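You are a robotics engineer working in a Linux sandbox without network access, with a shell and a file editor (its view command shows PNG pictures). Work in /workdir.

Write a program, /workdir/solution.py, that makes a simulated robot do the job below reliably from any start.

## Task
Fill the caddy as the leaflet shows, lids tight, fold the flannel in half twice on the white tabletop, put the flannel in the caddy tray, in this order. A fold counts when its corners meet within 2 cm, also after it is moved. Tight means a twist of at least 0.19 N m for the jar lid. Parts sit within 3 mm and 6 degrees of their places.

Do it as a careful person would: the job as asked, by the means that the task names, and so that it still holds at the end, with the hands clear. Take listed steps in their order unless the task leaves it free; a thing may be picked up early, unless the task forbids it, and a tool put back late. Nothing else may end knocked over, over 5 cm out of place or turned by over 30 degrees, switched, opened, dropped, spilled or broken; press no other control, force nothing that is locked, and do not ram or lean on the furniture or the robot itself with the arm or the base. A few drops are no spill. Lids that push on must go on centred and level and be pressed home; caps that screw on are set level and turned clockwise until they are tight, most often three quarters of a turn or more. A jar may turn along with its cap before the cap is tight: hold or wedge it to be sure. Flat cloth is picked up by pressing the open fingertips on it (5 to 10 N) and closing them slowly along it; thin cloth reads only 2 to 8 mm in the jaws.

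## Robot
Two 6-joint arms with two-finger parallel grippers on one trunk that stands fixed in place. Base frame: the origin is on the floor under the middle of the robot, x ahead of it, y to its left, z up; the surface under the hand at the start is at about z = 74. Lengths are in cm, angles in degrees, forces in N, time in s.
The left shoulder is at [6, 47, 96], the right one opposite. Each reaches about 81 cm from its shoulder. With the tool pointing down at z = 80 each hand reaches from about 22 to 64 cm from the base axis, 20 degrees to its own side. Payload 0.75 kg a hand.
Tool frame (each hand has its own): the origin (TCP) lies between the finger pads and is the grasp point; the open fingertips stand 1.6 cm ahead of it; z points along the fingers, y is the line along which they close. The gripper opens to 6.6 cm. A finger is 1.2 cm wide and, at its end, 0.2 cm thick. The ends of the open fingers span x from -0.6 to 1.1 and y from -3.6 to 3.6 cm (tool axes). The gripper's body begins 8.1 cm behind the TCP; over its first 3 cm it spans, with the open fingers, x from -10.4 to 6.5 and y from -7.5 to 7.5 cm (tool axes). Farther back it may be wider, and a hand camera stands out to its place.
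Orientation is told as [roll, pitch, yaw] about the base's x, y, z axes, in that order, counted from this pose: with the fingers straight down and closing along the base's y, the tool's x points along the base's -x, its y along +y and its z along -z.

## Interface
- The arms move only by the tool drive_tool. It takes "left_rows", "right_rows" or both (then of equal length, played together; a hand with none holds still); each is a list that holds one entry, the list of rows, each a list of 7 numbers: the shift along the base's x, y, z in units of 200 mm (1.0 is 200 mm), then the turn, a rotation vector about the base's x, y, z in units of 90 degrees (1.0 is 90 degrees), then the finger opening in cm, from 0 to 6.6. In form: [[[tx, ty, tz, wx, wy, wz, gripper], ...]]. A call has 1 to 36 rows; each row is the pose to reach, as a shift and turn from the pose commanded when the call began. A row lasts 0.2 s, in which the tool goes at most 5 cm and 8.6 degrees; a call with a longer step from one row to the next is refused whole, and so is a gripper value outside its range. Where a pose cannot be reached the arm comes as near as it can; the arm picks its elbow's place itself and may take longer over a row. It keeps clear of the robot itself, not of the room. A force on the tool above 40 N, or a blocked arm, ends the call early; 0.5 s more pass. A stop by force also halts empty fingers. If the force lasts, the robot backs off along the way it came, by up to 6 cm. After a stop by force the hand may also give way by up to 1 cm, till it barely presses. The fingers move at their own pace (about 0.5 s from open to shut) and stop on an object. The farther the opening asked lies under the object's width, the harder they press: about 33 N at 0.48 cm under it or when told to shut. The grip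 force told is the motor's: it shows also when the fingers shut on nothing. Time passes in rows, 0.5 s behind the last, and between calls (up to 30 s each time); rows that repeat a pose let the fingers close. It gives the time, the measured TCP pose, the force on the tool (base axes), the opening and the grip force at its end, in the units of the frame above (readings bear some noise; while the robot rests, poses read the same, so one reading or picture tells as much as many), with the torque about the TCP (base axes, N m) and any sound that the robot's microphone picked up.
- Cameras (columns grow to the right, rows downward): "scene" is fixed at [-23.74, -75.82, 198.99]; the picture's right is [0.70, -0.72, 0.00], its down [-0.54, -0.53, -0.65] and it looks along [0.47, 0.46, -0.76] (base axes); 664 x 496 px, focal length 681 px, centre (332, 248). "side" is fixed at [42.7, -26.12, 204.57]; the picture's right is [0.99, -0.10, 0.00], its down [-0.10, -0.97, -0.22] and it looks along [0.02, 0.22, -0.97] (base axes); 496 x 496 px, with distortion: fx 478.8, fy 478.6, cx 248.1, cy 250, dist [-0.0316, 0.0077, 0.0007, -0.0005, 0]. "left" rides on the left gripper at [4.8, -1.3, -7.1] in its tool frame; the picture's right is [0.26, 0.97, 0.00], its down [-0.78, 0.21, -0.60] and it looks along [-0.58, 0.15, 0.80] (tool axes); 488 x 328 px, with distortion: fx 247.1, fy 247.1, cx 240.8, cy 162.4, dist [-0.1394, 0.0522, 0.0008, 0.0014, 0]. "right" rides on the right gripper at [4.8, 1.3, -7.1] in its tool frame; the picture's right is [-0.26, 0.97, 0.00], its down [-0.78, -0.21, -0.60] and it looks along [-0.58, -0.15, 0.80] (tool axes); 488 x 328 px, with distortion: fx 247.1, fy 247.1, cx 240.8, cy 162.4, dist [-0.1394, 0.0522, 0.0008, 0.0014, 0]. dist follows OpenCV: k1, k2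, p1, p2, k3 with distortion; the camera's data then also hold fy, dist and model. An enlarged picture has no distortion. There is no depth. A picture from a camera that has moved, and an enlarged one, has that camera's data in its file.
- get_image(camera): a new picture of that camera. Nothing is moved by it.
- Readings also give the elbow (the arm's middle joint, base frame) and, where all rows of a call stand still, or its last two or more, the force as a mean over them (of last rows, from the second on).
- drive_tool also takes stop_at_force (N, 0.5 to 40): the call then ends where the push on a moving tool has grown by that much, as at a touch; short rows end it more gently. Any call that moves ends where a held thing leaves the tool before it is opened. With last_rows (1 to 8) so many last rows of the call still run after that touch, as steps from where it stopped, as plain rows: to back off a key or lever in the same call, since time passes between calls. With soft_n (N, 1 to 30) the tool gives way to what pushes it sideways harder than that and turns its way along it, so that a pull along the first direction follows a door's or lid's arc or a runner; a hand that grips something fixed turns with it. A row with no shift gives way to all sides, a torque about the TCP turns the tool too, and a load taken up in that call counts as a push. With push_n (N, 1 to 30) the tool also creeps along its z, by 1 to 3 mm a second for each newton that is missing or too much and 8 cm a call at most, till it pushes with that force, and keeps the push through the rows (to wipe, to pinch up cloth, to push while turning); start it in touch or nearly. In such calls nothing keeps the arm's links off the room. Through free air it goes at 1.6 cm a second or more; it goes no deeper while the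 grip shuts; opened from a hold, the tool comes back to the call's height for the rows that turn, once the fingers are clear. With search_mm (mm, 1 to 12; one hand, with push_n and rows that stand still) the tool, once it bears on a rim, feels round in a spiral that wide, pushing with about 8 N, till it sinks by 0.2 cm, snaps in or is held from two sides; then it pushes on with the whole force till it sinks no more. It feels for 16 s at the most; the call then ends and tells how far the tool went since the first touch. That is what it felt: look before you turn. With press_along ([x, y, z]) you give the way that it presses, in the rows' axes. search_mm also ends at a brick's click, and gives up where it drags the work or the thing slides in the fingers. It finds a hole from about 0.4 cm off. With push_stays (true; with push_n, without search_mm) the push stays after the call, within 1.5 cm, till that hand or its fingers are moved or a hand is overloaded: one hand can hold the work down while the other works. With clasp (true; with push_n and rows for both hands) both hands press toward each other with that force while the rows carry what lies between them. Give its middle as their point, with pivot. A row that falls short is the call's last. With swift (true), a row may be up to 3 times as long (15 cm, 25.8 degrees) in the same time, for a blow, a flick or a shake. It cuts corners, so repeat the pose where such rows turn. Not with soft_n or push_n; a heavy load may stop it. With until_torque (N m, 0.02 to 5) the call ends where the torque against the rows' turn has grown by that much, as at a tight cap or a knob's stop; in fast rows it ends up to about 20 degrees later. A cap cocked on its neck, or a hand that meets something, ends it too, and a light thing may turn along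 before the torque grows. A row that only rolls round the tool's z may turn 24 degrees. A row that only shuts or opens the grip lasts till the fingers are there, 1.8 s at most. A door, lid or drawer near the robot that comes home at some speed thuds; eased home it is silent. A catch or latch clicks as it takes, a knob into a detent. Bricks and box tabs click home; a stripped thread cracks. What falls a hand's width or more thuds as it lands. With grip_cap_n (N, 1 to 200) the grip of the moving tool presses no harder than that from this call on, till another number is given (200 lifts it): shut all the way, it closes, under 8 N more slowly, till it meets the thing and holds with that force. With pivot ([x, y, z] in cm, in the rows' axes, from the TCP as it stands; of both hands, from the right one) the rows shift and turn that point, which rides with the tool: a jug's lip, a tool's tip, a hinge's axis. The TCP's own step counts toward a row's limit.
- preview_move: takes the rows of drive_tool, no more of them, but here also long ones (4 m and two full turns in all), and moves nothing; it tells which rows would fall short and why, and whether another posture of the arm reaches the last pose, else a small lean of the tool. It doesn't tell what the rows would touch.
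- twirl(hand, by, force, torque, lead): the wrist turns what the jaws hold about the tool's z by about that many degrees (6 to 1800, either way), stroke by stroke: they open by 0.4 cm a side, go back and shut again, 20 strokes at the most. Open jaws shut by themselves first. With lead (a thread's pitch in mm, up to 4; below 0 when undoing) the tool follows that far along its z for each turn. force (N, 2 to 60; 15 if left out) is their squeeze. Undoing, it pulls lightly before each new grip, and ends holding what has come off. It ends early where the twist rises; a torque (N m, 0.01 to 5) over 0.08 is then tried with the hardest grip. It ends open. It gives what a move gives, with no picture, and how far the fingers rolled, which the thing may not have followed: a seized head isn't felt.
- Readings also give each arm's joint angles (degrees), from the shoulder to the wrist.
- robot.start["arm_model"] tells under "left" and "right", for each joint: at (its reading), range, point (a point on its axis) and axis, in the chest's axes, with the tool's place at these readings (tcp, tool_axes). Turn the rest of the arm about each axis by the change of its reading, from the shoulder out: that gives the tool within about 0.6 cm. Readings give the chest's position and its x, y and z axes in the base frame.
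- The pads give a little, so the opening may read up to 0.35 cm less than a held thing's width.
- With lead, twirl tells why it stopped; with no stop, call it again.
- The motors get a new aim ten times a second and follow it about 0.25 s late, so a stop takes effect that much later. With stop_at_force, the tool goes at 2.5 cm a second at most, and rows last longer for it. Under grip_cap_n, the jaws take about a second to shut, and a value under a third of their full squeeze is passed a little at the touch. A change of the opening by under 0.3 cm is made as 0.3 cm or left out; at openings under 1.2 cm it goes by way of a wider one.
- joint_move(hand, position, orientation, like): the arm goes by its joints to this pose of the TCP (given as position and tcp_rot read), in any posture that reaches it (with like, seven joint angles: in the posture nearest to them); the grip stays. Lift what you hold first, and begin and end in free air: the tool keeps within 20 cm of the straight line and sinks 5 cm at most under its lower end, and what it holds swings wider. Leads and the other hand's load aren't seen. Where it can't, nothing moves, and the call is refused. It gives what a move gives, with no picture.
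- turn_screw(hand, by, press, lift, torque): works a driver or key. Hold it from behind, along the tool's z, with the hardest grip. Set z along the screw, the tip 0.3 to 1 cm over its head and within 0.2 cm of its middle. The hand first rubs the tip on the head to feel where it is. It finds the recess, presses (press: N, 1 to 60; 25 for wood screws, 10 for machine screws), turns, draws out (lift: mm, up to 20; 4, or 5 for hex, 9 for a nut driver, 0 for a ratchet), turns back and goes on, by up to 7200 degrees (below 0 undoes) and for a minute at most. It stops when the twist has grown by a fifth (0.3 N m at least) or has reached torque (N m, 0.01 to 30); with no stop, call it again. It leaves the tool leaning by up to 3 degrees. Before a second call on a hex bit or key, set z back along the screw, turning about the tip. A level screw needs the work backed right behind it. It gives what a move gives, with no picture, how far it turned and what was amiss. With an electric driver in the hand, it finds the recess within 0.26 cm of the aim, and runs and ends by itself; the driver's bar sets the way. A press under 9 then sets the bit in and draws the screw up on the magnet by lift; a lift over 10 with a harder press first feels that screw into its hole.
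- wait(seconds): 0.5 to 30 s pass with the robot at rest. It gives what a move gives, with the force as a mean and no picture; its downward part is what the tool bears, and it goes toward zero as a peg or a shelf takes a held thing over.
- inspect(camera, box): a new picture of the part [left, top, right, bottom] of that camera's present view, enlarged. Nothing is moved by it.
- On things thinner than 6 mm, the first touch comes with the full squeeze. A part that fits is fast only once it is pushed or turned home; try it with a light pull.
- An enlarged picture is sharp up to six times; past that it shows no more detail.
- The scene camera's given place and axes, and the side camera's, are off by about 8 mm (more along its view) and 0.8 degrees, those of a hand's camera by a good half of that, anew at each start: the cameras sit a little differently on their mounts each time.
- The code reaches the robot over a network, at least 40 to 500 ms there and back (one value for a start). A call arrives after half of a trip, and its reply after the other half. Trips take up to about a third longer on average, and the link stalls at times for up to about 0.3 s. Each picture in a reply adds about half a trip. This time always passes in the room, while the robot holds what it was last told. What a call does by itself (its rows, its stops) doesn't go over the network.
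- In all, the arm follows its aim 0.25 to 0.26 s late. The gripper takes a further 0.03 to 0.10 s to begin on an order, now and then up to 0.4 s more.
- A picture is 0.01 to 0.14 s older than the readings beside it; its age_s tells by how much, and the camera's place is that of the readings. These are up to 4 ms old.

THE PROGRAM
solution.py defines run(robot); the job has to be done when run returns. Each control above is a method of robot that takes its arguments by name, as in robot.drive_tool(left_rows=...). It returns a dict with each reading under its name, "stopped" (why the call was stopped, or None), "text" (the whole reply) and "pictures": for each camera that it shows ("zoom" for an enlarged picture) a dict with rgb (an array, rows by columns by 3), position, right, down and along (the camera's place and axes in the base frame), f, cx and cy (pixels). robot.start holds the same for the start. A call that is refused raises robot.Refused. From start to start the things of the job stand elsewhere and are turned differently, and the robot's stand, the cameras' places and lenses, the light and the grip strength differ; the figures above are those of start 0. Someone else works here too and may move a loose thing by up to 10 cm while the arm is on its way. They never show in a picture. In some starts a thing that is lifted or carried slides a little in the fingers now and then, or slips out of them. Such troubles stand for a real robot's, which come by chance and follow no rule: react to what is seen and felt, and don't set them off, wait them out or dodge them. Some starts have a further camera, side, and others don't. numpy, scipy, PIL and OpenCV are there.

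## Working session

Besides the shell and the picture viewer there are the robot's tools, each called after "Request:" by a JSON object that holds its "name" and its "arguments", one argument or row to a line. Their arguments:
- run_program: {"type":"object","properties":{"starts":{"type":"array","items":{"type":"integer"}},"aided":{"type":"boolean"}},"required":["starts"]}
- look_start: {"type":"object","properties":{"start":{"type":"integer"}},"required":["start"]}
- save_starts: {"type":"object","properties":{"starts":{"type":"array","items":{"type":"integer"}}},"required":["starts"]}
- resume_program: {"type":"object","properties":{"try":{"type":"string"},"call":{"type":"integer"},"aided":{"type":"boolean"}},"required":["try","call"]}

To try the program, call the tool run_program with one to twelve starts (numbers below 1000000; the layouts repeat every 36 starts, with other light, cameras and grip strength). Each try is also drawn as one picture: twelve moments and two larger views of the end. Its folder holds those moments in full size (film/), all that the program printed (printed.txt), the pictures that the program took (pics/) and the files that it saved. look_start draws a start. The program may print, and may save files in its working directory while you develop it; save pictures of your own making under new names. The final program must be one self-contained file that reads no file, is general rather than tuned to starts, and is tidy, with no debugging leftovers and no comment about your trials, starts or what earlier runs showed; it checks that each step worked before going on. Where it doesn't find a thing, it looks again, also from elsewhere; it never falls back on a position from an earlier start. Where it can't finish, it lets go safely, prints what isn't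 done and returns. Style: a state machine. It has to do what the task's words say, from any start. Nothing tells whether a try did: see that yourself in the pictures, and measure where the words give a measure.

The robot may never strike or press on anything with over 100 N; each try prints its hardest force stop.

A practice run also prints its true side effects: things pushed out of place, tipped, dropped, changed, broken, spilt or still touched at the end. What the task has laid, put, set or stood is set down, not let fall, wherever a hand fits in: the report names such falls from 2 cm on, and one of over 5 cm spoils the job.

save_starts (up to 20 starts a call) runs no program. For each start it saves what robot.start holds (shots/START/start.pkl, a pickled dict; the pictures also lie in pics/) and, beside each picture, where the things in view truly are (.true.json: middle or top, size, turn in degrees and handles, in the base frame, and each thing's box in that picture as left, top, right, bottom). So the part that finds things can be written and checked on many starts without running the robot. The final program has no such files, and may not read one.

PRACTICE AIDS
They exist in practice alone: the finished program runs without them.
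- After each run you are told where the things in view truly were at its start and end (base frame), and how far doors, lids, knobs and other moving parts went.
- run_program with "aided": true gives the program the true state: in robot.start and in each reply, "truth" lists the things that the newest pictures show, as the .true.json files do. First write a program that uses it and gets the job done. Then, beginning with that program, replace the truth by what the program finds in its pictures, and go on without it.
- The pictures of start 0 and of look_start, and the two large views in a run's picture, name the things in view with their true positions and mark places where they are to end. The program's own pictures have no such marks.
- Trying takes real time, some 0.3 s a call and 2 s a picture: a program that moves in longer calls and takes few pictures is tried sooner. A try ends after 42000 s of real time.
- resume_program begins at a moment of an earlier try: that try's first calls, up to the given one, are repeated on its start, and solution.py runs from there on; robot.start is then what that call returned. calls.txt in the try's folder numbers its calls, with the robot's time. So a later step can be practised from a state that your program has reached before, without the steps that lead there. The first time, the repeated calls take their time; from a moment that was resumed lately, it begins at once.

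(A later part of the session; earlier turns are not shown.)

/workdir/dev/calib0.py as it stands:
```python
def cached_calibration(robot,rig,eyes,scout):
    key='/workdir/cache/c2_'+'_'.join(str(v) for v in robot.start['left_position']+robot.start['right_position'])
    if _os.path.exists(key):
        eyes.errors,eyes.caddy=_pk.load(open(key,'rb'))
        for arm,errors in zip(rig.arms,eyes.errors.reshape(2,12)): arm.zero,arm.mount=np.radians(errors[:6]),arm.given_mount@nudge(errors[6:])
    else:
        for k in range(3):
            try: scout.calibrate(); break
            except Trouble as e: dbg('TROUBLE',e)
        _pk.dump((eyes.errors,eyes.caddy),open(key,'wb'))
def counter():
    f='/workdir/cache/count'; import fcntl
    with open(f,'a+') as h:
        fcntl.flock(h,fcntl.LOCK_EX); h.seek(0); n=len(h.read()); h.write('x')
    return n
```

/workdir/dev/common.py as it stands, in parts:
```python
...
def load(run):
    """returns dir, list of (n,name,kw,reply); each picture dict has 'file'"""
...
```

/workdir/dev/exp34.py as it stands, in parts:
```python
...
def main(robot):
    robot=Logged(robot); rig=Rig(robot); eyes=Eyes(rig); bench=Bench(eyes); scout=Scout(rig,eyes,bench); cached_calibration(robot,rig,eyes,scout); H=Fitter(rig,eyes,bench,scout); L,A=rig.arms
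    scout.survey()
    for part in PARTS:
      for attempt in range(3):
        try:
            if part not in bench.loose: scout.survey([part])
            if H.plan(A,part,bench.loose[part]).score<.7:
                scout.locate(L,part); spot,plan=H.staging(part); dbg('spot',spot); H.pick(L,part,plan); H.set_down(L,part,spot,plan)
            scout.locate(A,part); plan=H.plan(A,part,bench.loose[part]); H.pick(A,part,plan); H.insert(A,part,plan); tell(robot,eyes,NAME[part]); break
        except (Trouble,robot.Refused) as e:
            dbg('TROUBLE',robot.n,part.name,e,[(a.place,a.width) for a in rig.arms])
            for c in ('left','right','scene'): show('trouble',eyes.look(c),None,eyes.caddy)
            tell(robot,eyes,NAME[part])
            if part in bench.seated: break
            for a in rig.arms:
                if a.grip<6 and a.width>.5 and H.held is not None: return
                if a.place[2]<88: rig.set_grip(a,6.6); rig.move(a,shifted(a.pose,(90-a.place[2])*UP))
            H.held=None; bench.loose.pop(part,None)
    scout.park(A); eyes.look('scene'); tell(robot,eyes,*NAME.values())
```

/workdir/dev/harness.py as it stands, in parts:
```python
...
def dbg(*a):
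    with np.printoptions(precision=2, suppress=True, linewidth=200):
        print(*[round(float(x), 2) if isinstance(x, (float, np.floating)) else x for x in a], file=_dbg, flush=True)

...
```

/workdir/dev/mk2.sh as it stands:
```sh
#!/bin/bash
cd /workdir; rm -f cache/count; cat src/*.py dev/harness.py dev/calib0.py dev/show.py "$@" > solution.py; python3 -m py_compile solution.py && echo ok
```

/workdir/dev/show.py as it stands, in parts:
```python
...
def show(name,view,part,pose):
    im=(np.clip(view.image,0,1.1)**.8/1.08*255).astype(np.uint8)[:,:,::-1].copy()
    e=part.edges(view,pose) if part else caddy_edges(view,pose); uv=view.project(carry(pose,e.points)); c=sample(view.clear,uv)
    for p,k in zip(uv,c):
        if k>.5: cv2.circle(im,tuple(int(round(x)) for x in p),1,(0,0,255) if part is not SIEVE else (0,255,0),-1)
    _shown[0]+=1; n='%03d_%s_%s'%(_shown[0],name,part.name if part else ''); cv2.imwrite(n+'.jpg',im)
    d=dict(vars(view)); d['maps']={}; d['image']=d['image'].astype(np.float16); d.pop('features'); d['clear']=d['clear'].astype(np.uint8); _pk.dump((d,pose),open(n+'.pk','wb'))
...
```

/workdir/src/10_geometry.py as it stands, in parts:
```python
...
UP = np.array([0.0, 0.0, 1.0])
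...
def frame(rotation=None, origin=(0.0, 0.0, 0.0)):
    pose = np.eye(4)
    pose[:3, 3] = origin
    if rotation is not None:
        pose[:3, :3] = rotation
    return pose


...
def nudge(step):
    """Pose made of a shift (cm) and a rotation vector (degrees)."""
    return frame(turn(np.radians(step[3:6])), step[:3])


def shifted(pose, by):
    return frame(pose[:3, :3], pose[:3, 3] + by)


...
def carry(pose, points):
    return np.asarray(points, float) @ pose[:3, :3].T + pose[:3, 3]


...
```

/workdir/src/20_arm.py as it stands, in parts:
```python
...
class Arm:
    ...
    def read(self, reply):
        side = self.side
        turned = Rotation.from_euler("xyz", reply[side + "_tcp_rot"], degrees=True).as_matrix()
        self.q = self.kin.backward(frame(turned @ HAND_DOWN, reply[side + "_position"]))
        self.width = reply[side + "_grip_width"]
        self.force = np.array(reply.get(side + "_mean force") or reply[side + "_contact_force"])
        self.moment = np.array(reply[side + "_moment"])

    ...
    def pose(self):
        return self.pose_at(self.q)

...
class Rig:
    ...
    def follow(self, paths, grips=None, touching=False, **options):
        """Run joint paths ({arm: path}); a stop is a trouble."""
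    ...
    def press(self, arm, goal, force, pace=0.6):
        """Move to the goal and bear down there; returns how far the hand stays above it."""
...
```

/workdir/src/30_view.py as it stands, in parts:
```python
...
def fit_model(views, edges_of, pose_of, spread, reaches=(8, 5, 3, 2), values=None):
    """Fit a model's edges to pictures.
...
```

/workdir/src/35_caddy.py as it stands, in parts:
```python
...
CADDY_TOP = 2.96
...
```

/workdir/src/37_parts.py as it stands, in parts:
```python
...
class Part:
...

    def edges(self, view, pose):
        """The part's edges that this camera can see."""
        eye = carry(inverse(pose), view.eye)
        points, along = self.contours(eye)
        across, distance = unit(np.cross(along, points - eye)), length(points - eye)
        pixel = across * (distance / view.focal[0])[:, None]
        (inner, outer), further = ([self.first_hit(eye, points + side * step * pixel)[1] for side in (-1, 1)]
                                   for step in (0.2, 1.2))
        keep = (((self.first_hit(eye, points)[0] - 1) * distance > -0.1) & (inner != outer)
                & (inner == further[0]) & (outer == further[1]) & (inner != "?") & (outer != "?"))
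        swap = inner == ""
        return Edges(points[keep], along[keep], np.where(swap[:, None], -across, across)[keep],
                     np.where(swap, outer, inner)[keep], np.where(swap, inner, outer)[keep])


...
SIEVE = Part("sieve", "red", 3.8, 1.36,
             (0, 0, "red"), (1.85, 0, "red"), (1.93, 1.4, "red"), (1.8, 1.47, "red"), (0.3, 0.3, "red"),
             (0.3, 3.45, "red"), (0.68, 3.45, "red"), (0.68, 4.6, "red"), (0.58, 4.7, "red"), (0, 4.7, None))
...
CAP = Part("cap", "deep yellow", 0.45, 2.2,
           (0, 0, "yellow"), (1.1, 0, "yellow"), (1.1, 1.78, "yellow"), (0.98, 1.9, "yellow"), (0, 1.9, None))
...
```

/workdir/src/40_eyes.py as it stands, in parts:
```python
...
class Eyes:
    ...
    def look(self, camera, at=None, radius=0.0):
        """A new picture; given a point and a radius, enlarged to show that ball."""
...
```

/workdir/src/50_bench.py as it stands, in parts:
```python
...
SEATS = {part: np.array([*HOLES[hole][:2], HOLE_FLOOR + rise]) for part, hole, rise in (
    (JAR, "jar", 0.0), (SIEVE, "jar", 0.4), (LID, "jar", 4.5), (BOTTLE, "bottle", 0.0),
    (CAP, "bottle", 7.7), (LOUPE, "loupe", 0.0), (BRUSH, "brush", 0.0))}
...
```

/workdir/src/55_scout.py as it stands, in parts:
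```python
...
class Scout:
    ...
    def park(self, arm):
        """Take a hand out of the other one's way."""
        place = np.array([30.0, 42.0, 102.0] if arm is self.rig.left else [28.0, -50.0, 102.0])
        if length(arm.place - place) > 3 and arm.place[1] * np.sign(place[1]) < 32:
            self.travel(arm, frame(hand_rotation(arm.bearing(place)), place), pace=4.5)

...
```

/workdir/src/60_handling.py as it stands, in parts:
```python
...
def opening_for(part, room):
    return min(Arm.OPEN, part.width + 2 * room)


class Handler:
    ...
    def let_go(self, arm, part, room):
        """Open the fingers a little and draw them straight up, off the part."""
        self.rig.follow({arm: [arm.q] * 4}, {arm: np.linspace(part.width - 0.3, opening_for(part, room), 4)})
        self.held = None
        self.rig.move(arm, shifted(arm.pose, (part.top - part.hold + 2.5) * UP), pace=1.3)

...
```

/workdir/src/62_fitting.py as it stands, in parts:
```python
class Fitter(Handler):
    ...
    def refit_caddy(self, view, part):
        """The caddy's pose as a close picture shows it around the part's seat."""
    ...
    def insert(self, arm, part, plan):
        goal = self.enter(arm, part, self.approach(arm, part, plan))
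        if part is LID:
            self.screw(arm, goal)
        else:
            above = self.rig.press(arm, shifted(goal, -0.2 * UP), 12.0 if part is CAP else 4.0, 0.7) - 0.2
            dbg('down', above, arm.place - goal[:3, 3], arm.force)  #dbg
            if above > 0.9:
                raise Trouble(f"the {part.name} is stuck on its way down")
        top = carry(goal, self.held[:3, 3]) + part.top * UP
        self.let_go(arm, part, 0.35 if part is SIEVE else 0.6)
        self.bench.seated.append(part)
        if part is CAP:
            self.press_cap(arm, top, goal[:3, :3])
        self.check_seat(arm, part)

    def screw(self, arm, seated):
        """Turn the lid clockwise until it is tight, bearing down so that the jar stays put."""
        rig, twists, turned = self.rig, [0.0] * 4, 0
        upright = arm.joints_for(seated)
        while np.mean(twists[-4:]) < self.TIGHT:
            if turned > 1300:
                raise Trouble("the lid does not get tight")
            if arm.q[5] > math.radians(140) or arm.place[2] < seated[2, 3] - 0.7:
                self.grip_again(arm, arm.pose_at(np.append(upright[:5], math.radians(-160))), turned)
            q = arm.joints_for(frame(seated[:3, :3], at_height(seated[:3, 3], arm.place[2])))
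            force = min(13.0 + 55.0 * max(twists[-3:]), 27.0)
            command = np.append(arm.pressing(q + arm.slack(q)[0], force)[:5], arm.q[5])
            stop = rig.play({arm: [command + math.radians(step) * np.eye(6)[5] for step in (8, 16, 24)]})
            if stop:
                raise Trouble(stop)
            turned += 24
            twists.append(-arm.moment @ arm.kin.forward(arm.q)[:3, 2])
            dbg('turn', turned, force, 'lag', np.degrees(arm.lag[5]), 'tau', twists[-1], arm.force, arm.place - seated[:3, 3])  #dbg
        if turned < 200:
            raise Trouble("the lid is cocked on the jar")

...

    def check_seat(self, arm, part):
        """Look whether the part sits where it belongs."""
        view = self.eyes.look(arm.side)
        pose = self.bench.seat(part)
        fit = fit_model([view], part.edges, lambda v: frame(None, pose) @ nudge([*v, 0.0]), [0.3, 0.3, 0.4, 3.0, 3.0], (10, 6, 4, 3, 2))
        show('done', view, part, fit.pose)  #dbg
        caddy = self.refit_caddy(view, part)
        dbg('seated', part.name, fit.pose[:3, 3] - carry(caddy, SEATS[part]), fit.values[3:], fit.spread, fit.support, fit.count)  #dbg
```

```bash
cd /workdir; for s in 0 1 3 5 6 7; do echo == $s; grep -E 'TROUBLE|CRASH|^enter|regrip' runs/049_start$s/debug.txt | cut -c1-125 | head -9; done; grep -E '^(turn|regrip)' runs/049_start1/debug.txt | cut -c1-100 | awk 'NR%3==0' | head -20
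```

```text
== 0
enter jar 0.03 -0.03 [0.   0.04 1.33] [0.9 0.6 4.2]
TROUBLE 102 sieve the sieve is not where it was [(array([38.22, 56.12, 82.45]), 6.59), (array([ 27.84, -50.06, 102.23]), 6.43
enter sieve 0.05 -0.17 [-0.1  -0.06  4.23] [-0.5 -0.7  3.6]
TROUBLE 200 lid the lid is not where it was [(array([ 48.28,  32.69, 100.49]), 6.57), (array([26.37,  0.15, 81.11]), 1.97)]
TROUBLE 235 lid the lid is not where it was [(array([ 48.54,  32.81, 100.53]), 6.57), (array([26.42,  0.29, 81.21]), 2.18)]
TROUBLE 270 lid the lid is not where it was [(array([ 48.41,  32.95, 100.69]), 6.57), (array([26.46,  0.6 , 81.32]), 2.3)]
TROUBLE 311 bottle the bottle is not where it was [(array([ 48.43,  32.82, 100.64]), 4.79), (array([28.  , -2.71, 86.44]), 2.
TROUBLE 343 bottle not found: bottle [(array([ 55.49,  41.85, 100.52]), 4.79), (array([ 45.01, -17.27, 100.1 ]), 2.53)]
TROUBLE 373 bottle not found: bottle [(array([ 55.37,  41.81, 100.57]), 4.79), (array([ 44.76, -17.22,  99.87]), 2.63)]
== 1
enter jar 0.14 0.1 [0.01 0.07 1.46] [0.5 2.2 3.9]
enter sieve 0.03 -0.17 [-0.08 -0.17  4.23] [0.9 0.7 3.1]
enter lid 0.03 0.17 [-0.07 -0.03  0.47] [ 2.1  1.7 14.1]
regrip 5.55 [0.15 0.08 0.11]
regrip 5.55 [0.22 0.11 0.13]
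regrip 5.53 [0.07 0.02 0.03]
regrip 5.53 [0.06 0.09 0.03]
TROUBLE 251 lid the lid does not get tight [(array([ 30.27,  42.11, 102.54]), 6.58), (array([ 34.02, -22.05,  81.43]), 5.53)]
== 3
enter jar 0.02 -0.2 [0.02 0.01 1.16] [2.3 0.1 3.8]
enter sieve 0.11 0.02 [0.07 0.13 4.42] [2.  1.  3.9]
TROUBLE 179 lid the lid is not where it was [(array([ 47.19,  32.79, 100.79]), 6.57), (array([26.86,  0.03, 81.  ]), 1.91)]
TROUBLE 215 lid stopped in row 4 (right hand): the force on the tool passed its limit at 40 N (the readings are from after th
TROUBLE 251 lid stopped in row 4 (right hand): the force on the tool passed its limit at 40 N (the readings are from after th
TROUBLE 273 bottle the bottle is not where it was [(array([ 47.51,  32.93, 100.72]), 6.57), (array([26.  , 12.69, 88.03]), 2.
TROUBLE 305 bottle not found: bottle [(array([ 54.14,  42.23, 101.1 ]), 6.57), (array([ 48.18, -14.64, 101.06]), 2.41)]
TROUBLE 335 bottle not found: bottle [(array([ 54.46,  41.79, 100.78]), 6.57), (array([ 47.93, -15.19, 100.84]), 2.51)]
TROUBLE 375 cap stopped in row 29 (right hand): the force on the tool passed its limit at 40 N (the readings are from after t
== 5
enter jar 0.07 -0.13 [-0.03 -0.03  1.23] [1.4 1.2 3. ]
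enter sieve 0.05 -0.09 [-0.01 -0.02  4.31] [1.1 1.1 3.8]
enter lid 0.03 0.26 [0.11 0.06 0.56] [ 0.3 -0.4  7.3]
regrip 5.58 [ 0.02 -0.04 -0.01]
regrip 5.5 [ 0.04 -0.07  0.02]
regrip 5.45 [ 0.07  0.06 -0.02]
regrip 5.47 [-0.02 -0.06 -0.03]
TROUBLE 269 lid the lid does not get tight [(array([ 30.27,  42.32, 102.37]), 6.55), (array([ 34.61, -14.48,  81.02]), 5.47)]
== 6
enter jar 0.23 -0.1 [-0.1  -0.04  1.26] [-6.2 -3.1  2.4]
enter sieve 0.04 -0.03 [ 0.01 -0.01  4.37] [0.9 1.2 4.5]
TROUBLE 160 lid stopped in row 4 (right hand): the force on the tool passed its limit at 40 N (the readings are from after th
TROUBLE 195 lid the lid is not where it was [(array([ 46.7 ,  33.62, 101.78]), 6.58), (array([26.57,  0.71, 80.98]), 2.17)]
TROUBLE 230 lid the lid is not where it was [(array([ 46.53,  33.44, 101.95]), 6.58), (array([26.75,  0.61, 81.07]), 2.31)]
TROUBLE 271 bottle the bottle is not where it was [(array([ 46.64,  33.66, 101.86]), 4.82), (array([27.25, -1.65, 88.65]), 2.
TROUBLE 304 bottle the bottle is not where it was [(array([ 46.37,  33.55, 102.03]), 4.82), (array([27.12,  1.09, 86.57]), 2.
TROUBLE 351 bottle the bottle is not where it was [(array([ 46.66,  33.31, 101.93]), 4.82), (array([27.86,  7.95, 86.66]), 3.
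TROUBLE 391 cap stopped in row 18 (right hand): the force on the tool passed its limit at 40 N (the readings are from after t
== 7
enter jar 0.04 -0.1 [-0.04 -0.07  1.26] [1.1 0.7 3.9]
enter sieve 0.05 0.11 [0.09 0.01 4.51] [1.5 0.3 3.3]
enter lid 0.04 0.18 [ 0.07 -0.04  0.48] [ 0.  0. 11.]
regrip 5.55 [ 0.09  0.06 -0.1 ]
regrip 5.47 [0.16 0.03 0.05]
regrip 5.46 [-0.05 -0.05  0.07]
regrip 5.57 [ 0.08  0.11 -0.05]
TROUBLE 260 lid the lid does not get tight [(array([ 29.99,  42.16, 102.42]), 6.54), (array([ 38.47, -37.85,  80.94]), 5.57)]
turn 72 17.62 lag 1.13 tau 0.04 [2.3 1.5 7.8] [-0.06 -0.1   0.42]
turn 144 15.25 lag 0.81 tau 0.01 [ 2.3  2.8 11. ] [-0.12 -0.09  0.34]
turn 192 13.54 lag -0.22 tau 0.03 [-1.6 -1.   2.5] [ 0.05 -0.07  0.4 ]
turn 264 15.26 lag -0.65 tau -0.02 [-5.9 -5.7  3.7] [-0.13 -0.16  0.44]
turn 336 17.81 lag 0.11 tau 0.07 [-3.5 -3.   3.9] [-0.24 -0.03  0.41]
turn 408 17.07 lag 1.54 tau -0.01 [-1.   0.4  4.6] [-0.21  0.18  0.41]
regrip 5.55 [0.22 0.11 0.13]
turn 528 14.67 lag -0.59 tau -0.0 [-5.1 -2.9  3.5] [ 0.06 -0.18  0.13]
turn 600 14.91 lag -0.22 tau 0.04 [-6.  -5.9  4.9] [-0.21 -0.12  0.11]
turn 672 16.48 lag 1.13 tau 0.02 [-5.3 -3.5  4.6] [-0.26  0.12  0.07]
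turn 744 15.68 lag 1.27 tau -0.03 [2.5 2.9 3.9] [-0.06  0.28  0.05]
turn 792 15.68 lag -0.11 tau -0.02 [-1.7 -1.1  5.3] [0.01 0.03 0.  ]
turn 864 19.38 lag 0.33 tau -0.03 [-1.6 -2.2  8.6] [-0.07 -0.03 -0.05]
turn 936 13.64 lag 0.12 tau 0.0 [-1.3 -1.2  5.5] [-0.12  0.   -0.09]
turn 1008 13.31 lag 0.44 tau -0.03 [0.9 1.6 5.1] [-0.16  0.12 -0.09]
turn 1080 14.58 lag 0.44 tau -0.06 [1.1 1.6 4.9] [-0.04  0.11 -0.08]
turn 1128 16.98 lag 0.55 tau 0.03 [-0.9 -1.7 10.3] [ 0.01 -0.    0.  ]
turn 1200 16.5 lag 0.39 tau 0.02 [-5.7 -4.9  7.2] [-0.09 -0.07 -0.01]
turn 1272 22.37 lag 1.06 tau 0.21 [-3.9 -4.  12.2] [-0.16 -0.   -0.02]
```

```bash
cd /workdir; cat > dev/calls.py <<'E'
import sys; sys.path.insert(0,'/workdir/dev')
from common import *
d,L=load(sys.argv[1]); a,b=int(sys.argv[2]),int(sys.argv[3]); side=sys.argv[4]; names=sys.argv[5:]
for n,name,kw,r in L:
    if a<=n<=b:
        rows=kw.get(side+'_rows'); T={t['name']:t for t in r.get('truth') or []}
        print(n,name[:5],'' if not rows else '%dr g%s'%(len(rows[0]),[round(x[6],1) for x in (rows[0][0],rows[0][-1])]),r.get(side+'_position',''),r.get(side+'_grip_width',''),r.get(side+'_contact_force',''),(r.get('stopped') or r.get('refused') or '')[:60],*[T[k]['centre'] for k in names if k in T])
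E
grep -n -A8 '^enter sieve' runs/049_start3/debug.txt | cut -c1-140; python3 dev/calls.py 049_start3 135 160 right 'soaking jar' 'ring sieve'
```

```text
58:enter sieve 0.11 0.02 [0.07 0.13 4.42] [2.  1.  3.9]
59-down -0.12 [ 0.11  0.04 -0.12] [ 0.9  0.7 11.2]
60-low [-0.04  0.02 -0.03 -0.08 -0.13 -0.01] [0.03 0.02 0.05 0.26 0.18 0.15] 0.96 109
61-seated sieve [-0.05  0.01 -0.05] [-0.24 -0.75] [0.21 0.19 0.36 2.45 2.53] 0.03 2
62-TRUE ring sieve [-6.31 -9.96  6.9 ] [32.1, -36.0, 80.9] 0 [78.6, 83.3]
63-spot [26.4 -0.  74. ]
64-pick left lid [ 1.53  0.    0.15 -0.11] fit [-0.18 -0.07  0.53] 0.92 66
65-gripped 5.51 0.08 [0.15 0.03 0.01]
66-hold lid 5.51 [-0.04 -0.   -0.09 -0.19 -0.38] [0.02 0.02 0.05 0.62 1.47] 0.94 60
135 drive 3r g[0.0, 0.0] [32.1, -35.91, 85.73] 1.25 [-4.7, -1.7, 1.1]  [32.0, -36.0, 77.6] [31.9, -36.1, 82.9]
136 drive 3r g[0.0, 0.0] [32.18, -35.84, 85.78] 1.25 [-1.1, 0.1, -6.0]  [32.0, -36.0, 77.6] [32.0, -36.0, 83.0]
137 drive 3r g[0.0, 0.0] [32.35, -35.93, 85.93] 1.25 [3.2, 0.7, -3.1]  [32.0, -36.0, 77.6] [32.2, -36.1, 83.2]
138 drive 3r g[0.0, 0.0] [32.25, -35.76, 85.81] 1.25 [-5.7, -3.4, 0.6]  [32.0, -36.0, 77.6] [32.1, -35.9, 83.0]
139 drive 6r g[0.0, 0.0] [32.3, -35.71, 84.69] 1.25 [2.0, 1.0, 3.9]  [32.0, -35.9, 77.6] [32.2, -35.9, 81.9]
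140 drive 11r g[0.0, 0.0] [32.29, -35.64, 80.16] 1.25 [0.9, 0.7, 11.2]  [32.1, -35.9, 77.6] [32.1, -36.0, 77.6]
141 drive 4r g[1.1, 2.1] [32.28, -35.61, 80.11] 1.78 [-2.1, -1.7, 3.8]  [32.1, -36.0, 77.6] [32.2, -36.0, 77.6]
142 drive 4r g[2.1, 2.1] [32.22, -35.7, 83.51] 1.82 [-1.4, -0.3, -6.8]  [32.0, -36.0, 81.0] [32.2, -36.0, 80.9]
143 get_i      [32.0, -36.0, 81.0] [32.1, -36.0, 80.9]
144 drive  [32.31, -35.66, 83.58] 1.82 [-1.5, -0.2, -6.5]  [32.1, -35.9, 81.1] [32.3, -35.9, 81.0]
145 get_i      [32.1, -35.9, 81.1] [32.3, -35.9, 81.0]
146 drive  [32.37, -35.63, 83.65] 1.82 [-0.4, 0.4, -5.9]  [32.1, -35.9, 81.1] [32.3, -35.9, 81.1]
147 inspe      [32.1, -35.9, 81.1] [32.3, -35.9, 81.1]
148 drive  [32.39, -35.62, 83.67] 1.82 [-0.7, 1.1, -4.7]  [32.2, -35.9, 81.1] [32.3, -35.9, 81.1]
149 drive  [32.41, -35.61, 83.69] 1.82 [0.1, 0.8, -4.6]  [32.2, -35.9, 81.1] [32.4, -35.9, 81.1]
150 drive  [32.44, -35.63, 83.69] 1.82 [-0.1, 0.6, -4.9]  [32.2, -35.9, 81.2] [32.4, -35.9, 81.1]
151 drive  [32.46, -35.62, 83.71] 1.82 [0.2, -0.1, -4.7]  [32.2, -35.9, 81.2] [32.4, -35.9, 81.1]
152 drive  [32.47, -35.62, 83.72] 1.82 [1.0, -0.2, -4.7]  [32.3, -35.9, 81.2] [32.4, -35.9, 81.1]
153 drive  [32.49, -35.61, 83.74] 1.82 [0.5, 0.4, -4.1]  [32.3, -35.9, 81.2] [32.4, -35.9, 81.2]
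154 drive  [32.48, -35.58, 83.77] 1.82 [0.6, 0.7, -3.8]  [32.3, -35.9, 81.2] [32.5, -35.8, 81.2]
155 get_i      [32.3, -35.9, 81.2] [32.5, -35.8, 81.2]
156 drive  [32.54, -35.55, 83.85] 1.82 [1.1, 0.5, -3.6]  [32.4, -35.8, 81.3] [32.5, -35.8, 81.2]
157 get_i      [32.4, -35.8, 81.3] [32.5, -35.8, 81.2]
158 drive  [32.55, -35.55, 83.86] 1.82 [0.5, 1.0, -2.5]  [32.4, -35.8, 81.3] [32.5, -35.8, 81.2]
159 drive  [32.56, -35.55, 83.87] 1.82 [1.1, 0.1, -2.1]  [32.4, -35.8, 81.3] [32.5, -35.8, 81.3]
160 drive  [32.57, -35.55, 83.88] 1.82 [1.8, 1.2, -2.1]  [32.4, -35.8, 81.3] [32.6, -35.8, 81.3]
```

```bash
cd /workdir; grep -h '^seated' runs/049*/debug.txt | cut -c1-110; grep '^pick' runs/049*/debug.txt | awk '{print substr($1,15,1),$2,$3}' > /tmp/a; grep -h '^pick' runs/049*/debug.txt | sed 's/.*fit//' | paste /tmp/a - | grep -v ' right .* 0\.[0-2]* [0-9]*$' | head -50; grep -h '^calib' runs/049*/debug.txt | awk 'NR%8==0' | cut -c1-90
```

```text
seated jar [-0.01  0.08  0.05] [-0.17  0.53] [0.04 0.03 0.04 0.43 0.43] 0.88 164
seated sieve [-0.02 -0.01  0.01] [0. 0.] [0.3 0.3 0.4 3.  3. ] 0.0 0
seated jar [-0.03 -0.09  0.07] [-0.29  0.75] [0.04 0.04 0.03 0.42 0.43] 0.87 158
seated sieve [ 0.11 -0.16 -0.28] [ 0.45 -0.41] [0.13 0.07 0.26 1.16 0.97] 0.36 22
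seated jar [0.02 0.03 0.01] [-0.41  0.21] [0.03 0.04 0.04 0.46 0.35] 0.94 163
seated sieve [-0.05  0.01 -0.05] [-0.24 -0.75] [0.21 0.19 0.36 2.45 2.53] 0.03 2
seated jar [0.07 0.01 0.03] [-0.53  0.47] [0.03 0.03 0.04 0.4  0.39] 0.89 158
seated sieve [0.05 0.1  0.14] [ 0.27 -0.55] [0.09 0.1  0.21 1.13 0.93] 0.39 24
seated jar [0.04 0.04 0.05] [-0.17 -0.  ] [0.03 0.03 0.04 0.41 0.43] 0.79 145
seated sieve [-0.16 -0.06 -0.02] [ 0.61 -0.73] [0.17 0.2  0.34 2.44 1.66] 0.06 4
seated loupe [0.22 0.13 0.12] [ 1.51 -2.29] [0.08 0.07 0.07 0.99 1.08] 0.72 43
seated brush [-0.01 -0.03 -0.24] [-0.71  0.58] [0.13 0.11 0.19 0.91 1.06] 0.67 58
seated jar [-0.06  0.02  0.06] [0.07 0.57] [0.04 0.03 0.04 0.41 0.47] 0.83 152
seated sieve [ 0.04 -0.01  0.2 ] [ 0.46 -0.49] [0.13 0.04 0.21 0.79 0.95] 0.46 29
0 left jar	 [-0.04  0.05  0.02] 0.75 144
0 right jar	 [-0.01  0.06  0.04] 0.71 132
0 left sieve	 [ 1.28 -1.23  0.  ] 0.03 2
0 left sieve	 [-0.06  0.04  0.15] 0.95 60
0 right sieve	 [-0.02 -0.    0.11] 0.95 60
0 left lid	 [-0.02  0.08  0.1 ] 0.9 65
0 right lid	 [ 0.07  0.32 -0.01] 0.41 26
0 right lid	 [0.29 0.97 0.  ] 0.28 18
0 right lid	 [ 0.05  0.28 -0.  ] 0.27 18
0 left bottle	 [-0.06  0.04  0.04] 0.87 87
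0 left cap	 [-0.04  0.1   0.05] 0.98 45
1 right jar	 [-0.1   0.02  0.3 ] 0.74 142
1 left sieve	 [-0.03  0.02  0.15] 0.82 49
1 right sieve	 [-0.04  0.02  0.24] 0.84 53
1 left lid	 [-0.12  0.16  0.2 ] 0.93 68
1 right lid	 [-0.09  0.02  0.3 ] 0.85 62
3 left jar	 [-0.13 -0.04  0.3 ] 0.66 116
3 right jar	 [-0.01  0.05 -0.17] 0.77 137
3 left sieve	 [-0.32 -0.1   0.16] 0.47 29
3 right sieve	 [-0.07 -0.06  0.02] 0.95 58
3 left lid	 [-0.18 -0.07  0.53] 0.92 66
3 right lid	 [-0.52  1.16 -0.03] 0.38 24
3 right lid	 [-0.33  0.99  0.01] 0.48 31
3 right lid	 [-0.56  0.88 -0.01] 0.48 32
3 left cap	 [-0.38 -0.01  0.39] 0.96 45
3 left loupe	 [ 0.22 -0.17  0.03] 0.33 19
3 left loupe	 [-0.08 -0.14  0.31] 0.53 30
3 left brush	 [ 0.09 -0.1  -0.02] 0.45 38
3 right brush	 [0.56 0.25 0.  ] 0.15 13
3 right brush	 [ 0.56  0.04 -0.  ] 0.14 12
3 right brush	 [ 0.66 -0.03  0.  ] 0.16 14
5 left jar	 [-0.   -0.04  0.13] 0.63 119
5 right jar	 [-0.04  0.02 -0.04] 0.75 136
5 left sieve	 [-0.01  0.04  0.11] 0.81 50
5 right sieve	 [ 0.02 -0.04  0.06] 0.92 56
5 left lid	 [-0.02 -0.02  0.21] 0.9 73
5 right lid	 [-0.04  0.03 -0.01] 0.82 59
6 right jar	 [ 0.01  0.05 -0.24] 0.69 128
6 left sieve	 [-0.02  0.01  0.13] 0.84 51
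6 right sieve	 [ 0.01 -0.05 -0.11] 0.95 60
6 left lid	 [0.02 0.02 0.12] 0.93 66
6 right lid	 [-0.01  0.3  -0.03] 0.44 28
6 right lid	 [ 0.   -0.07 -0.  ] 0.19 12
6 right lid	 [-0.01  0.    0.01] 0.19 13
6 left bottle	 [-0.06  0.04  0.16] 0.9 90
6 right bottle	 [-0.36  1.93  0.  ] 0.06 6
6 right bottle	 [-0.3  -0.44 -0.  ] 0.14 13
6 left cap	 [-0.03  0.04  0.17] 0.98 46
6 right cap	 [-0.07  0.01 -0.04] 0.98 47
6 left loupe	 [-0.09  0.01  0.15] 0.83 48
calib right [ 32.18 -27.29  93.44] 0.96 187 2.54 [ 44.44 -29.57 -68.98]
calib left [ 40.29  12.14 104.96] 0.95 162 2.65 [ 44.28 -29.22 -68.63]
calib right [ 33.14 -28.1   93.19] 0.98 288 3.26 [  42.78  -29.65 -100.36]
calib left [40.72 -4.77 96.35] 0.93 200 4.63 [  43.    -30.21 -100.7 ]
calib right [ 33.18 -30.88  93.45] 0.98 158 2.7 [ 41.08 -28.44 -21.89]
calib left [ 39.45  11.57 104.5 ] 0.88 161 4.08 [ 41.33 -28.96 -22.52]
calib right [ 30.   -22.43  93.5 ] 0.97 137 1.13 [  42.67  -22.8  -103.3 ]
calib left [38.99 -5.9  90.24] 0.94 329 2.19 [  42.75  -22.97 -103.09]
calib right [ 33.66 -24.77  93.42] 0.96 217 3.26 [  42.05  -28.93 -158.95]
calib left [38.92  7.98 99.34] 0.82 172 3.83 [  42.07  -29.01 -158.74]
calib right [ 36.23 -30.61  93.43] 0.97 141 1.52 [ 46.04 -28.7   -7.12]
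calib left [ 42.7   10.73 104.79] 0.85 162 1.63 [ 45.99 -28.56  -7.07]
```

```bash
cd /workdir; python3 - <<'E'
def sub(f,a,b):
    s=open(f).read(); assert a in s,(f,a); open(f,'w').write(s.replace(a,b))
f='src/37_parts.py'
sub(f,'''    def edges(self, view, pose):
        """The part's edges that this camera can see."""''','''    def edges(self, view, pose, lowest=0.0):
        """The part's edges, from that height up, that this camera can see."""''')
sub(f,'''& (inner != "?") & (outer != "?"))''','''& (inner != "?") & (outer != "?")
                & (points[:, 2] >= lowest))''')
f='src/60_handling.py'
sub(f,'''        self.rig.follow({arm: [arm.q] * 4}, {arm: np.linspace(part.width - 0.3, opening_for(part, room), 4)})
''','''        opening = opening_for(part, room)
        self.rig.follow({arm: [arm.q] * 4}, {arm: np.linspace(min(part.width + 0.1, opening), opening, 3)})
''')
f='src/62_fitting.py'
sub(f,'''            above = self.rig.press(arm, shifted(goal, -0.2 * UP), 12.0 if part is CAP else 4.0, 0.7) - 0.2
''','''            rise, force = {SIEVE: (0.4, 0.0), CAP: (-0.2, 12.0)}.get(part, (-0.2, 4.0))
            above = self.rig.press(arm, shifted(goal, rise * UP), force, 0.7) + rise
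''')
sub(f,'0.35 if part is SIEVE else 0.6','0.22 if part is SIEVE else 0.6')
sub(f,'''        rig, twists, turned = self.rig, [0.0] * 4, 0
''','''        rig, twists, turned, force = self.rig, [0.0] * 4, 0, 22.0
''')
sub(f,'''            force = min(13.0 + 55.0 * max(twists[-3:]), 27.0)
''','')
sub(f,'''            dbg('turn',''','''            wanted = min(15.0 + 40.0 * max(twists[-3:]), 26.0)
            force = float(np.clip(force + 0.5 * (wanted - arm.force[2]), wanted, wanted + 18.0))
            dbg('turn',''')
s=open(f).read(); a=s.index('    def check_seat')
s=s[:a]+'''    def check_seat(self, arm, part):
        """Look whether the part sits where it belongs."""
        view, seat = self.eyes.look(arm.side), self.bench.seat(part)
        hidden = 3.4 if part is SIEVE else CADDY_TOP - SEATS[part][2]
        fit = fit_model([view], lambda *seen: part.edges(*seen, hidden), lambda v: frame(None, seat) @ nudge([*v, 0.0]),
                        [0.3, 0.3, 0.4, 2.0, 2.0], (10, 6, 4, 3, 2))
        show('done', view, part, fit.pose)  #dbg
        off = fit.pose[:3, 3] - carry(self.refit_caddy(view, part), SEATS[part])
        dbg('seated', part.name, off, fit.values[3:], fit.spread, fit.support, fit.count)  #dbg
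'''
open(f,'w').write(s)
f='dev/exp34.py'
sub(f,"    scout.park(A); eyes","      else: return\n    scout.park(A); eyes")
E
dev/mk2.sh dev/exp34.py
```

```text
ok
```

Request:
{"name": "run_program", "arguments": {
  "starts": [0,1,3,5],
  "aided": true
}}

```text
start 0: the program ran to its end; ended at 523 s after 356 calls; force stops 0; side effects: none; picture: runs/050_start0/film.png
truly, at the start (base frame, cm): caddy middle [44.4, -29.0, 75.5], turned -68.0 degrees; soaking jar middle [36.8, 34.5, 76.8], turned 49.0 degrees; ring sieve middle [37.9, 56.6, 76.3], turned -4.0 degrees; silver wash bottle middle [39.3, 24.6, 78.5], turned 122.0 degrees; eye loupe middle [27.8, 15.1, 76.2], turned 4.0 degrees; ring brush middle [43.7, 37.4, 78.5], turned -106.0 degrees; jar lid middle [26.2, 40.6, 74.7], turned 100.0 degrees; bottle cap middle [53.2, 44.6, 75.0], turned -69.0 degrees; flannel middle [48.2, 4.5, 74.2], its own corners [[31.9, 17.2, 74.1], [34.9, -11.2, 74.3], [64.5, -8.3, 74.1], [61.6, 20.2, 74.1]], 96% lying open; white tabletop top [56.2, 7.5, 74.0], turned -90.0 degrees; caddy tray top [48.7, -27.3, 74.8], turned -68.0 degrees; leaflet middle [75.6, -12.2, 87.3], turned -93.0 degrees
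truly, at the end (base frame, cm): caddy middle [44.4, -29.0, 75.5], turned -68.0 degrees; soaking jar middle [32.7, -26.7, 77.6], turned -80.0 degrees; ring sieve middle [32.9, -26.7, 77.5], turned -69.0 degrees; silver wash bottle middle [33.6, -34.2, 79.3], turned 79.0 degrees; eye loupe middle [36.0, -40.3, 77.0], turned -9.0 degrees; ring brush middle [39.3, -35.3, 79.3], turned 153.0 degrees; jar lid middle [32.7, -26.7, 80.0], turned -98.0 degrees; bottle cap middle [33.6, -34.2, 83.4], turned -112.0 degrees; flannel middle [48.2, 4.5, 74.2], its own corners [[31.9, 17.2, 74.1], [34.9, -11.2, 74.3], [64.5, -8.3, 74.1], [61.6, 20.2, 74.1]], 96% lying open; white tabletop top [56.2, 7.5, 74.0], turned -90.0 degrees; caddy tray top [48.7, -27.3, 74.8], turned -68.0 degrees; leaflet middle [75.6, -12.2, 87.3], turned -93.0 degrees

start 1: the program ran to its end; ended at 366 s after 208 calls; force stops 0; side effects: soak lid is still touched; picture: runs/050_start1/film.png
truly, at the start (base frame, cm): caddy middle [43.7, -30.3, 75.5], turned -100.0 degrees; soaking jar middle [26.3, 8.3, 76.8], turned -168.0 degrees; ring sieve middle [51.5, 47.1, 76.3], turned -28.0 degrees; silver wash bottle middle [37.1, 20.5, 78.5], turned -27.0 degrees; eye loupe middle [29.1, 29.6, 76.2], turned 163.0 degrees; ring brush middle [50.3, 30.3, 78.5], turned -105.0 degrees; jar lid middle [42.0, 34.7, 74.7], turned 83.0 degrees; bottle cap middle [27.8, 22.9, 75.0], turned -66.0 degrees; flannel middle [48.2, 4.5, 74.2], its own corners [[31.9, 17.2, 74.1], [34.9, -11.2, 74.3], [64.5, -8.3, 74.1], [61.6, 20.2, 74.1]], 96% lying open; white tabletop top [56.2, 7.5, 74.0], turned -90.0 degrees; caddy tray top [48.2, -31.1, 74.8], turned -100.0 degrees
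truly, at the end (base frame, cm): caddy middle [43.7, -30.3, 75.5], turned -100.0 degrees; soaking jar middle [34.9, -22.1, 77.6], turned 141.0 degrees; ring sieve middle [35.0, -22.1, 77.5], turned 162.0 degrees; silver wash bottle middle [37.1, 20.5, 78.5], turned -27.0 degrees; eye loupe middle [29.1, 29.6, 76.2], turned 163.0 degrees; ring brush middle [50.3, 30.3, 78.5], turned -105.0 degrees; jar lid middle [34.9, -22.1, 80.0], turned 176.0 degrees; bottle cap middle [27.8, 22.9, 75.0], turned -66.0 degrees; flannel middle [48.2, 4.5, 74.2], its own corners [[31.9, 17.2, 74.1], [34.9, -11.2, 74.3], [64.5, -8.3, 74.1], [61.6, 20.2, 74.1]], 96% lying open; white tabletop top [56.2, 7.5, 74.0], turned -90.0 degrees; caddy tray top [48.2, -31.1, 74.8], turned -100.0 degrees

start 3: the program ran to its end; ended at 343 s after 223 calls; force stops 0; side effects: soak lid is still touched; picture: runs/050_start3/film.png
truly, at the start (base frame, cm): caddy middle [41.8, -29.3, 75.5], turned -23.0 degrees; soaking jar middle [48.2, 29.2, 76.8], turned -158.0 degrees; ring sieve middle [60.0, 41.0, 76.3], turned 7.0 degrees; silver wash bottle middle [27.0, 12.1, 78.5], turned 128.0 degrees; eye loupe middle [34.7, 34.4, 76.2], turned -81.0 degrees; ring brush middle [29.8, 41.8, 78.5], turned -53.0 degrees; jar lid middle [46.7, 53.1, 74.7], turned 41.0 degrees; bottle cap middle [40.8, 40.8, 75.0], turned 143.0 degrees; flannel middle [50.0, 5.5, 74.2], its own corners [[34.7, 19.3, 74.1], [35.7, -9.2, 74.3], [65.3, -8.5, 74.1], [64.4, 20.2, 74.1]], 97% lying open; white tabletop top [56.2, 7.5, 74.0], turned -90.0 degrees; caddy tray top [43.5, -25.0, 74.8], turned -23.0 degrees
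truly, at the end (base frame, cm): caddy middle [41.8, -29.3, 75.5], turned -23.0 degrees; soaking jar middle [32.1, -36.0, 77.6], turned 127.0 degrees; ring sieve middle [32.0, -36.0, 77.5], turned -24.0 degrees; silver wash bottle middle [27.0, 12.1, 78.5], turned 128.0 degrees; eye loupe middle [34.7, 34.4, 76.2], turned -81.0 degrees; ring brush middle [29.8, 41.8, 78.5], turned -53.0 degrees; jar lid middle [32.1, -36.0, 80.0], turned -112.0 degrees; bottle cap middle [40.8, 40.8, 75.0], turned 143.0 degrees; flannel middle [50.0, 5.5, 74.2], its own corners [[34.7, 19.3, 74.1], [35.7, -9.2, 74.3], [65.3, -8.5, 74.1], [64.4, 20.2, 74.1]], 97% lying open; white tabletop top [56.2, 7.5, 74.0], turned -90.0 degrees; caddy tray top [43.6, -25.0, 74.8], turned -23.0 degrees

start 5: the program ran to its end; ended at 397 s after 245 calls; force stops 0; side effects: soak lid is still touched; picture: runs/050_start5/film.png
truly, at the start (base frame, cm): caddy middle [42.6, -23.0, 75.5], turned -103.0 degrees; soaking jar middle [37.6, 34.5, 76.8], turned 132.0 degrees; ring sieve middle [23.0, 14.5, 76.3], turned -157.0 degrees; silver wash bottle middle [47.4, 30.4, 78.5], turned -160.0 degrees; eye loupe middle [32.1, 26.0, 76.2], turned 107.0 degrees; ring brush middle [21.6, 41.1, 78.5], turned -73.0 degrees; jar lid middle [52.7, 47.9, 74.7], turned 97.0 degrees; bottle cap middle [38.5, 45.5, 75.0], turned -8.0 degrees; flannel middle [43.2, 9.5, 74.2], its own corners [[26.9, 22.2, 74.1], [29.9, -6.2, 74.3], [59.5, -3.3, 74.1], [56.6, 25.2, 74.1]], 96% lying open; white tabletop top [51.2, 12.5, 74.0], turned -90.0 degrees; caddy tray top [47.0, -24.0, 74.8], turned -103.0 degrees; leaflet middle [71.5, -2.9, 87.3], turned -89.0 degrees
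truly, at the end (base frame, cm): caddy middle [42.5, -23.0, 75.5], turned -103.0 degrees; soaking jar middle [34.2, -14.5, 77.6], turned 91.0 degrees; ring sieve middle [34.2, -14.6, 77.5], turned -103.0 degrees; silver wash bottle middle [47.4, 30.4, 78.5], turned -160.0 degrees; eye loupe middle [32.1, 26.0, 76.2], turned 107.0 degrees; ring brush middle [21.6, 41.1, 78.5], turned -73.0 degrees; jar lid middle [34.2, -14.5, 80.0], turned -134.0 degrees; bottle cap middle [38.5, 45.5, 75.0], turned -8.0 degrees; flannel middle [43.3, 10.0, 74.4], its own corners [[26.9, 22.2, 74.1], [33.3, -3.1, 74.3], [58.7, -3.7, 74.1], [56.6, 25.2, 74.1]], 89% lying open; white tabletop top [51.2, 12.5, 74.0], turned -90.0 degrees; caddy tray top [47.0, -24.1, 74.8], turned -103.0 degrees; leaflet middle [71.5, -2.9, 87.3], turned -89.0 degrees
```

```bash
cd /workdir; for s in 0 1 3 5; do echo == $s; grep -E 'TROUBLE|CRASH' runs/050_start$s/debug.txt | cut -c1-90 | head -9; grep -E '^(turn|regrip)' runs/050_start$s/debug.txt | cut -c1-100 | tail -9; done; grep -E '^(cap|enter|down|seated|TRUE bottle cap)' runs/050_start0/debug.txt | cut -c1-110
```

```text
== 0
turn 432 31.23 lag 0.48 tau -0.01 [ 0.7  1.6 15.7] [-0.12  0.01 -0.05]
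turn 456 30.25 lag 0.08 tau 0.04 [ 1.5  1.6 18.6] [-0.1   0.01 -0.08]
regrip 5.5 [ 0.11 -0.02 -0.06]
turn 480 33.39 lag 0.92 tau 0.18 [ 2.1  0.5 15.8] [ 0.1  -0.05 -0.06]
turn 504 36.17 lag 0.7 tau 0.15 [-0.3 -1.9 16.5] [ 0.08 -0.11 -0.07]
turn 528 37.36 lag 0.63 tau 0.17 [ 0.1 -2.8 19.7] [ 0.05 -0.16 -0.11]
turn 552 40.26 lag 1.82 tau 0.32 [-3.3 -4.2 20.2] [-0.02 -0.19 -0.14]
turn 576 40.91 lag 2.26 tau 0.36 [-4.6 -5.8 24.7] [-0.15 -0.24 -0.19]
turn 600 41.66 lag 2.17 tau 0.38 [-4.2 -4.5 24.5] [-0.2  -0.21 -0.26]
== 1
TROUBLE 205 lid the lid does not get tight [(array([ 30.36,  42.15, 102.43]), 6.58), (arra
regrip 5.53 [0.14 0.07 0.16]
turn 1152 38.93 lag 1.39 tau 0.1 [ 0.8 -0.7 15. ] [ 0.14 -0.14  0.06]
turn 1176 39.46 lag 1.8 tau 0.24 [-0.9 -3.  23.4] [ 0.13 -0.16  0.04]
turn 1200 41.46 lag 1.89 tau 0.28 [-0.5 -2.7 22. ] [ 0.07 -0.24  0.04]
turn 1224 42.01 lag 1.97 tau 0.28 [ 0.6 -2.5 24.9] [ 0.02 -0.29  0.  ]
turn 1248 42.21 lag 2.4 tau 0.3 [-1.7 -2.7 25.6] [-0.05 -0.33 -0.04]
turn 1272 40.61 lag 2.25 tau 0.3 [ 0.6 -1.5 29.2] [-0.14 -0.28 -0.1 ]
turn 1296 40.01 lag 1.76 tau 0.19 [-6.9 -6.3 27.2] [-0.24 -0.24 -0.08]
turn 1320 40.06 lag 1.71 tau 0.2 [-7.1 -6.8 25.9] [-0.43 -0.14 -0.08]
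== 3
TROUBLE 220 lid the lid does not get tight [(array([ 30.12,  42.12, 102.58]), 6.6), (array
regrip 5.48 [-0.02  0.02  0.03]
turn 1152 37.8 lag 1.04 tau 0.06 [ 3.3  0.4 19.3] [-0.05 -0.1  -0.07]
turn 1176 36.8 lag 1.45 tau 0.09 [ 1.3  0.  18.4] [-0.07 -0.1  -0.09]
turn 1200 37.7 lag 1.63 tau 0.14 [ 0.  -0.7 18.8] [-0.05 -0.1  -0.11]
turn 1224 36.76 lag 1.54 tau 0.14 [-1.1 -0.9 22.5] [-0.07 -0.12 -0.16]
turn 1248 38.51 lag 1.54 tau 0.18 [-2.8 -1.5 18.8] [-0.12 -0.11 -0.17]
turn 1272 38.66 lag 1.59 tau 0.22 [-3.4 -1.7 23.4] [-0.14 -0.07 -0.16]
turn 1296 40.77 lag 1.36 tau 0.19 [-2.2 -1.1 19.5] [-0.17 -0.05 -0.16]
turn 1320 42.68 lag 1.68 tau 0.25 [-0.9  0.4 21.3] [-0.18 -0.05 -0.18]
== 5
TROUBLE 242 lid the lid does not get tight [(array([ 29.76,  42.16, 102.21]), 6.53), (arra
turn 1152 44.0 lag 1.09 tau 0.15 [ 3.7  3.9 19.2] [ 0.08 -0.23 -0.61]
turn 1176 44.0 lag 1.32 tau 0.19 [ 2.8  1.5 15.7] [-0.06 -0.3  -1.26]
regrip 5.55 [0.03 0.1  0.2 ]
turn 1200 40.62 lag 1.78 tau 0.18 [ 2.1  1.1 21.1] [ 0.07 -0.14 -0.05]
turn 1224 41.52 lag 2.31 tau 0.28 [ 3.5  3.7 24.2] [ 0.06 -0.09 -0.09]
turn 1248 43.97 lag 2.04 tau 0.17 [-2.2 -3.5 21.1] [ 0.04 -0.13 -0.12]
turn 1272 44.0 lag 1.47 tau 0.19 [ 0.8 -0.5 22.4] [-0.02 -0.19 -0.33]
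turn 1296 42.47 lag 1.65 tau 0.24 [-2.8 -4.8 24.1] [-0.04 -0.22 -0.46]
turn 1320 43.22 lag 1.88 tau 0.29 [-0.4 -0.7 24.5] [-0.1  -0.23 -0.58]
enter jar 0.05 0.02 [-0.06 -0.06  1.38] [0.7 1.3 3. ]
down 0.05 [-0.04 -0.06  0.05] [-2.8 -1.6 17. ]
seated jar [-0.18 -0.08  0.09] [-0.46  1.2 ] [0.07 0.07 0.05 0.82 0.73] 0.92 140
enter sieve 0.04 -0.07 [-0.05 -0.09  4.33] [-1.1 -0.7  3.3]
down 0.45 [-0.03 -0.08  0.45] [0.5 0.1 4.8]
seated sieve [ 0.   -0.07  0.06] [0.1  0.19] [0.19 0.15 0.33 1.8  1.84] 1.0 11
enter lid 0.05 0.26 [0.12 0.09 0.56] [ 0.  -0.1 11.1]
seated lid [-0.01  0.09  0.04] [0.16 0.04] [0.03 0.03 0.05 1.44 1.39] 0.96 70
enter bottle 0.02 0.05 [0.   0.03 1.41] [ 0.6 -0.5  3.1]
down -0.12 [ 0.02  0.07 -0.12] [-1.4 -0.4 13.8]
seated bottle [0.07 0.05 0.15] [ 0.52 -0.83] [0.14 0.13 0.12 0.99 1.05] 0.9 72
enter cap 0.05 -0.13 [0.08 0.03 0.37] [ 1.4 -0.5  3.8]
down -0.05 [ 0.17  0.01 -0.05] [-2.3 -1.3 16.5]
cap 6.0 [ 0.06  0.02 -0.03] [ 0.1  0.  15.7]
cap 14.0 [ 0.04  0.03 -0.03] [-0.2  0.1 11.8]
cap 22.0 [ 0.05  0.   -0.03] [ 5.8  2.8 11.1]
cap 30.0 [ 0.02 -0.   -0.05] [ 2.6  0.4 21.6]
cap 6.0 [-0.04 -0.03 -0.03] [2.2 1.4 0.9]
seated cap [-0.01 -0.04  0.08] [ 0.42 -0.23] [0.05 0.03 0.14 1.23 1.71] 1.0 48
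TRUE bottle cap [  0.78 -11.96   9.4 ] [33.6, -34.2, 83.4] 0 [82.4, 84.3]
enter loupe 0.02 -0.08 [0.02 0.07 1.28] [1.8 0.2 4.5]
down -0.08 [ 0.03  0.1  -0.08] [-4.3 -1.  12.5]
seated loupe [-0.03  0.11 -0.01] [-0.45  0.51] [0.12 0.13 0.09 1.58 1.36] 0.61 30
enter brush 0.03 -0.1 [ 0.02 -0.03  1.26] [2.1 0.1 4.2]
down -0.07 [ 0.08 -0.02 -0.07] [ 0.1 -0.3 15.2]
seated brush [ 0.04 -0.02 -0.32] [-0.01  0.15] [0.21 0.07 0.25 0.66 1.48] 0.51 32
TRUE bottle cap [  0.78 -11.96   9.4 ] [33.6, -34.2, 83.4] 0 [82.4, 84.3]
```

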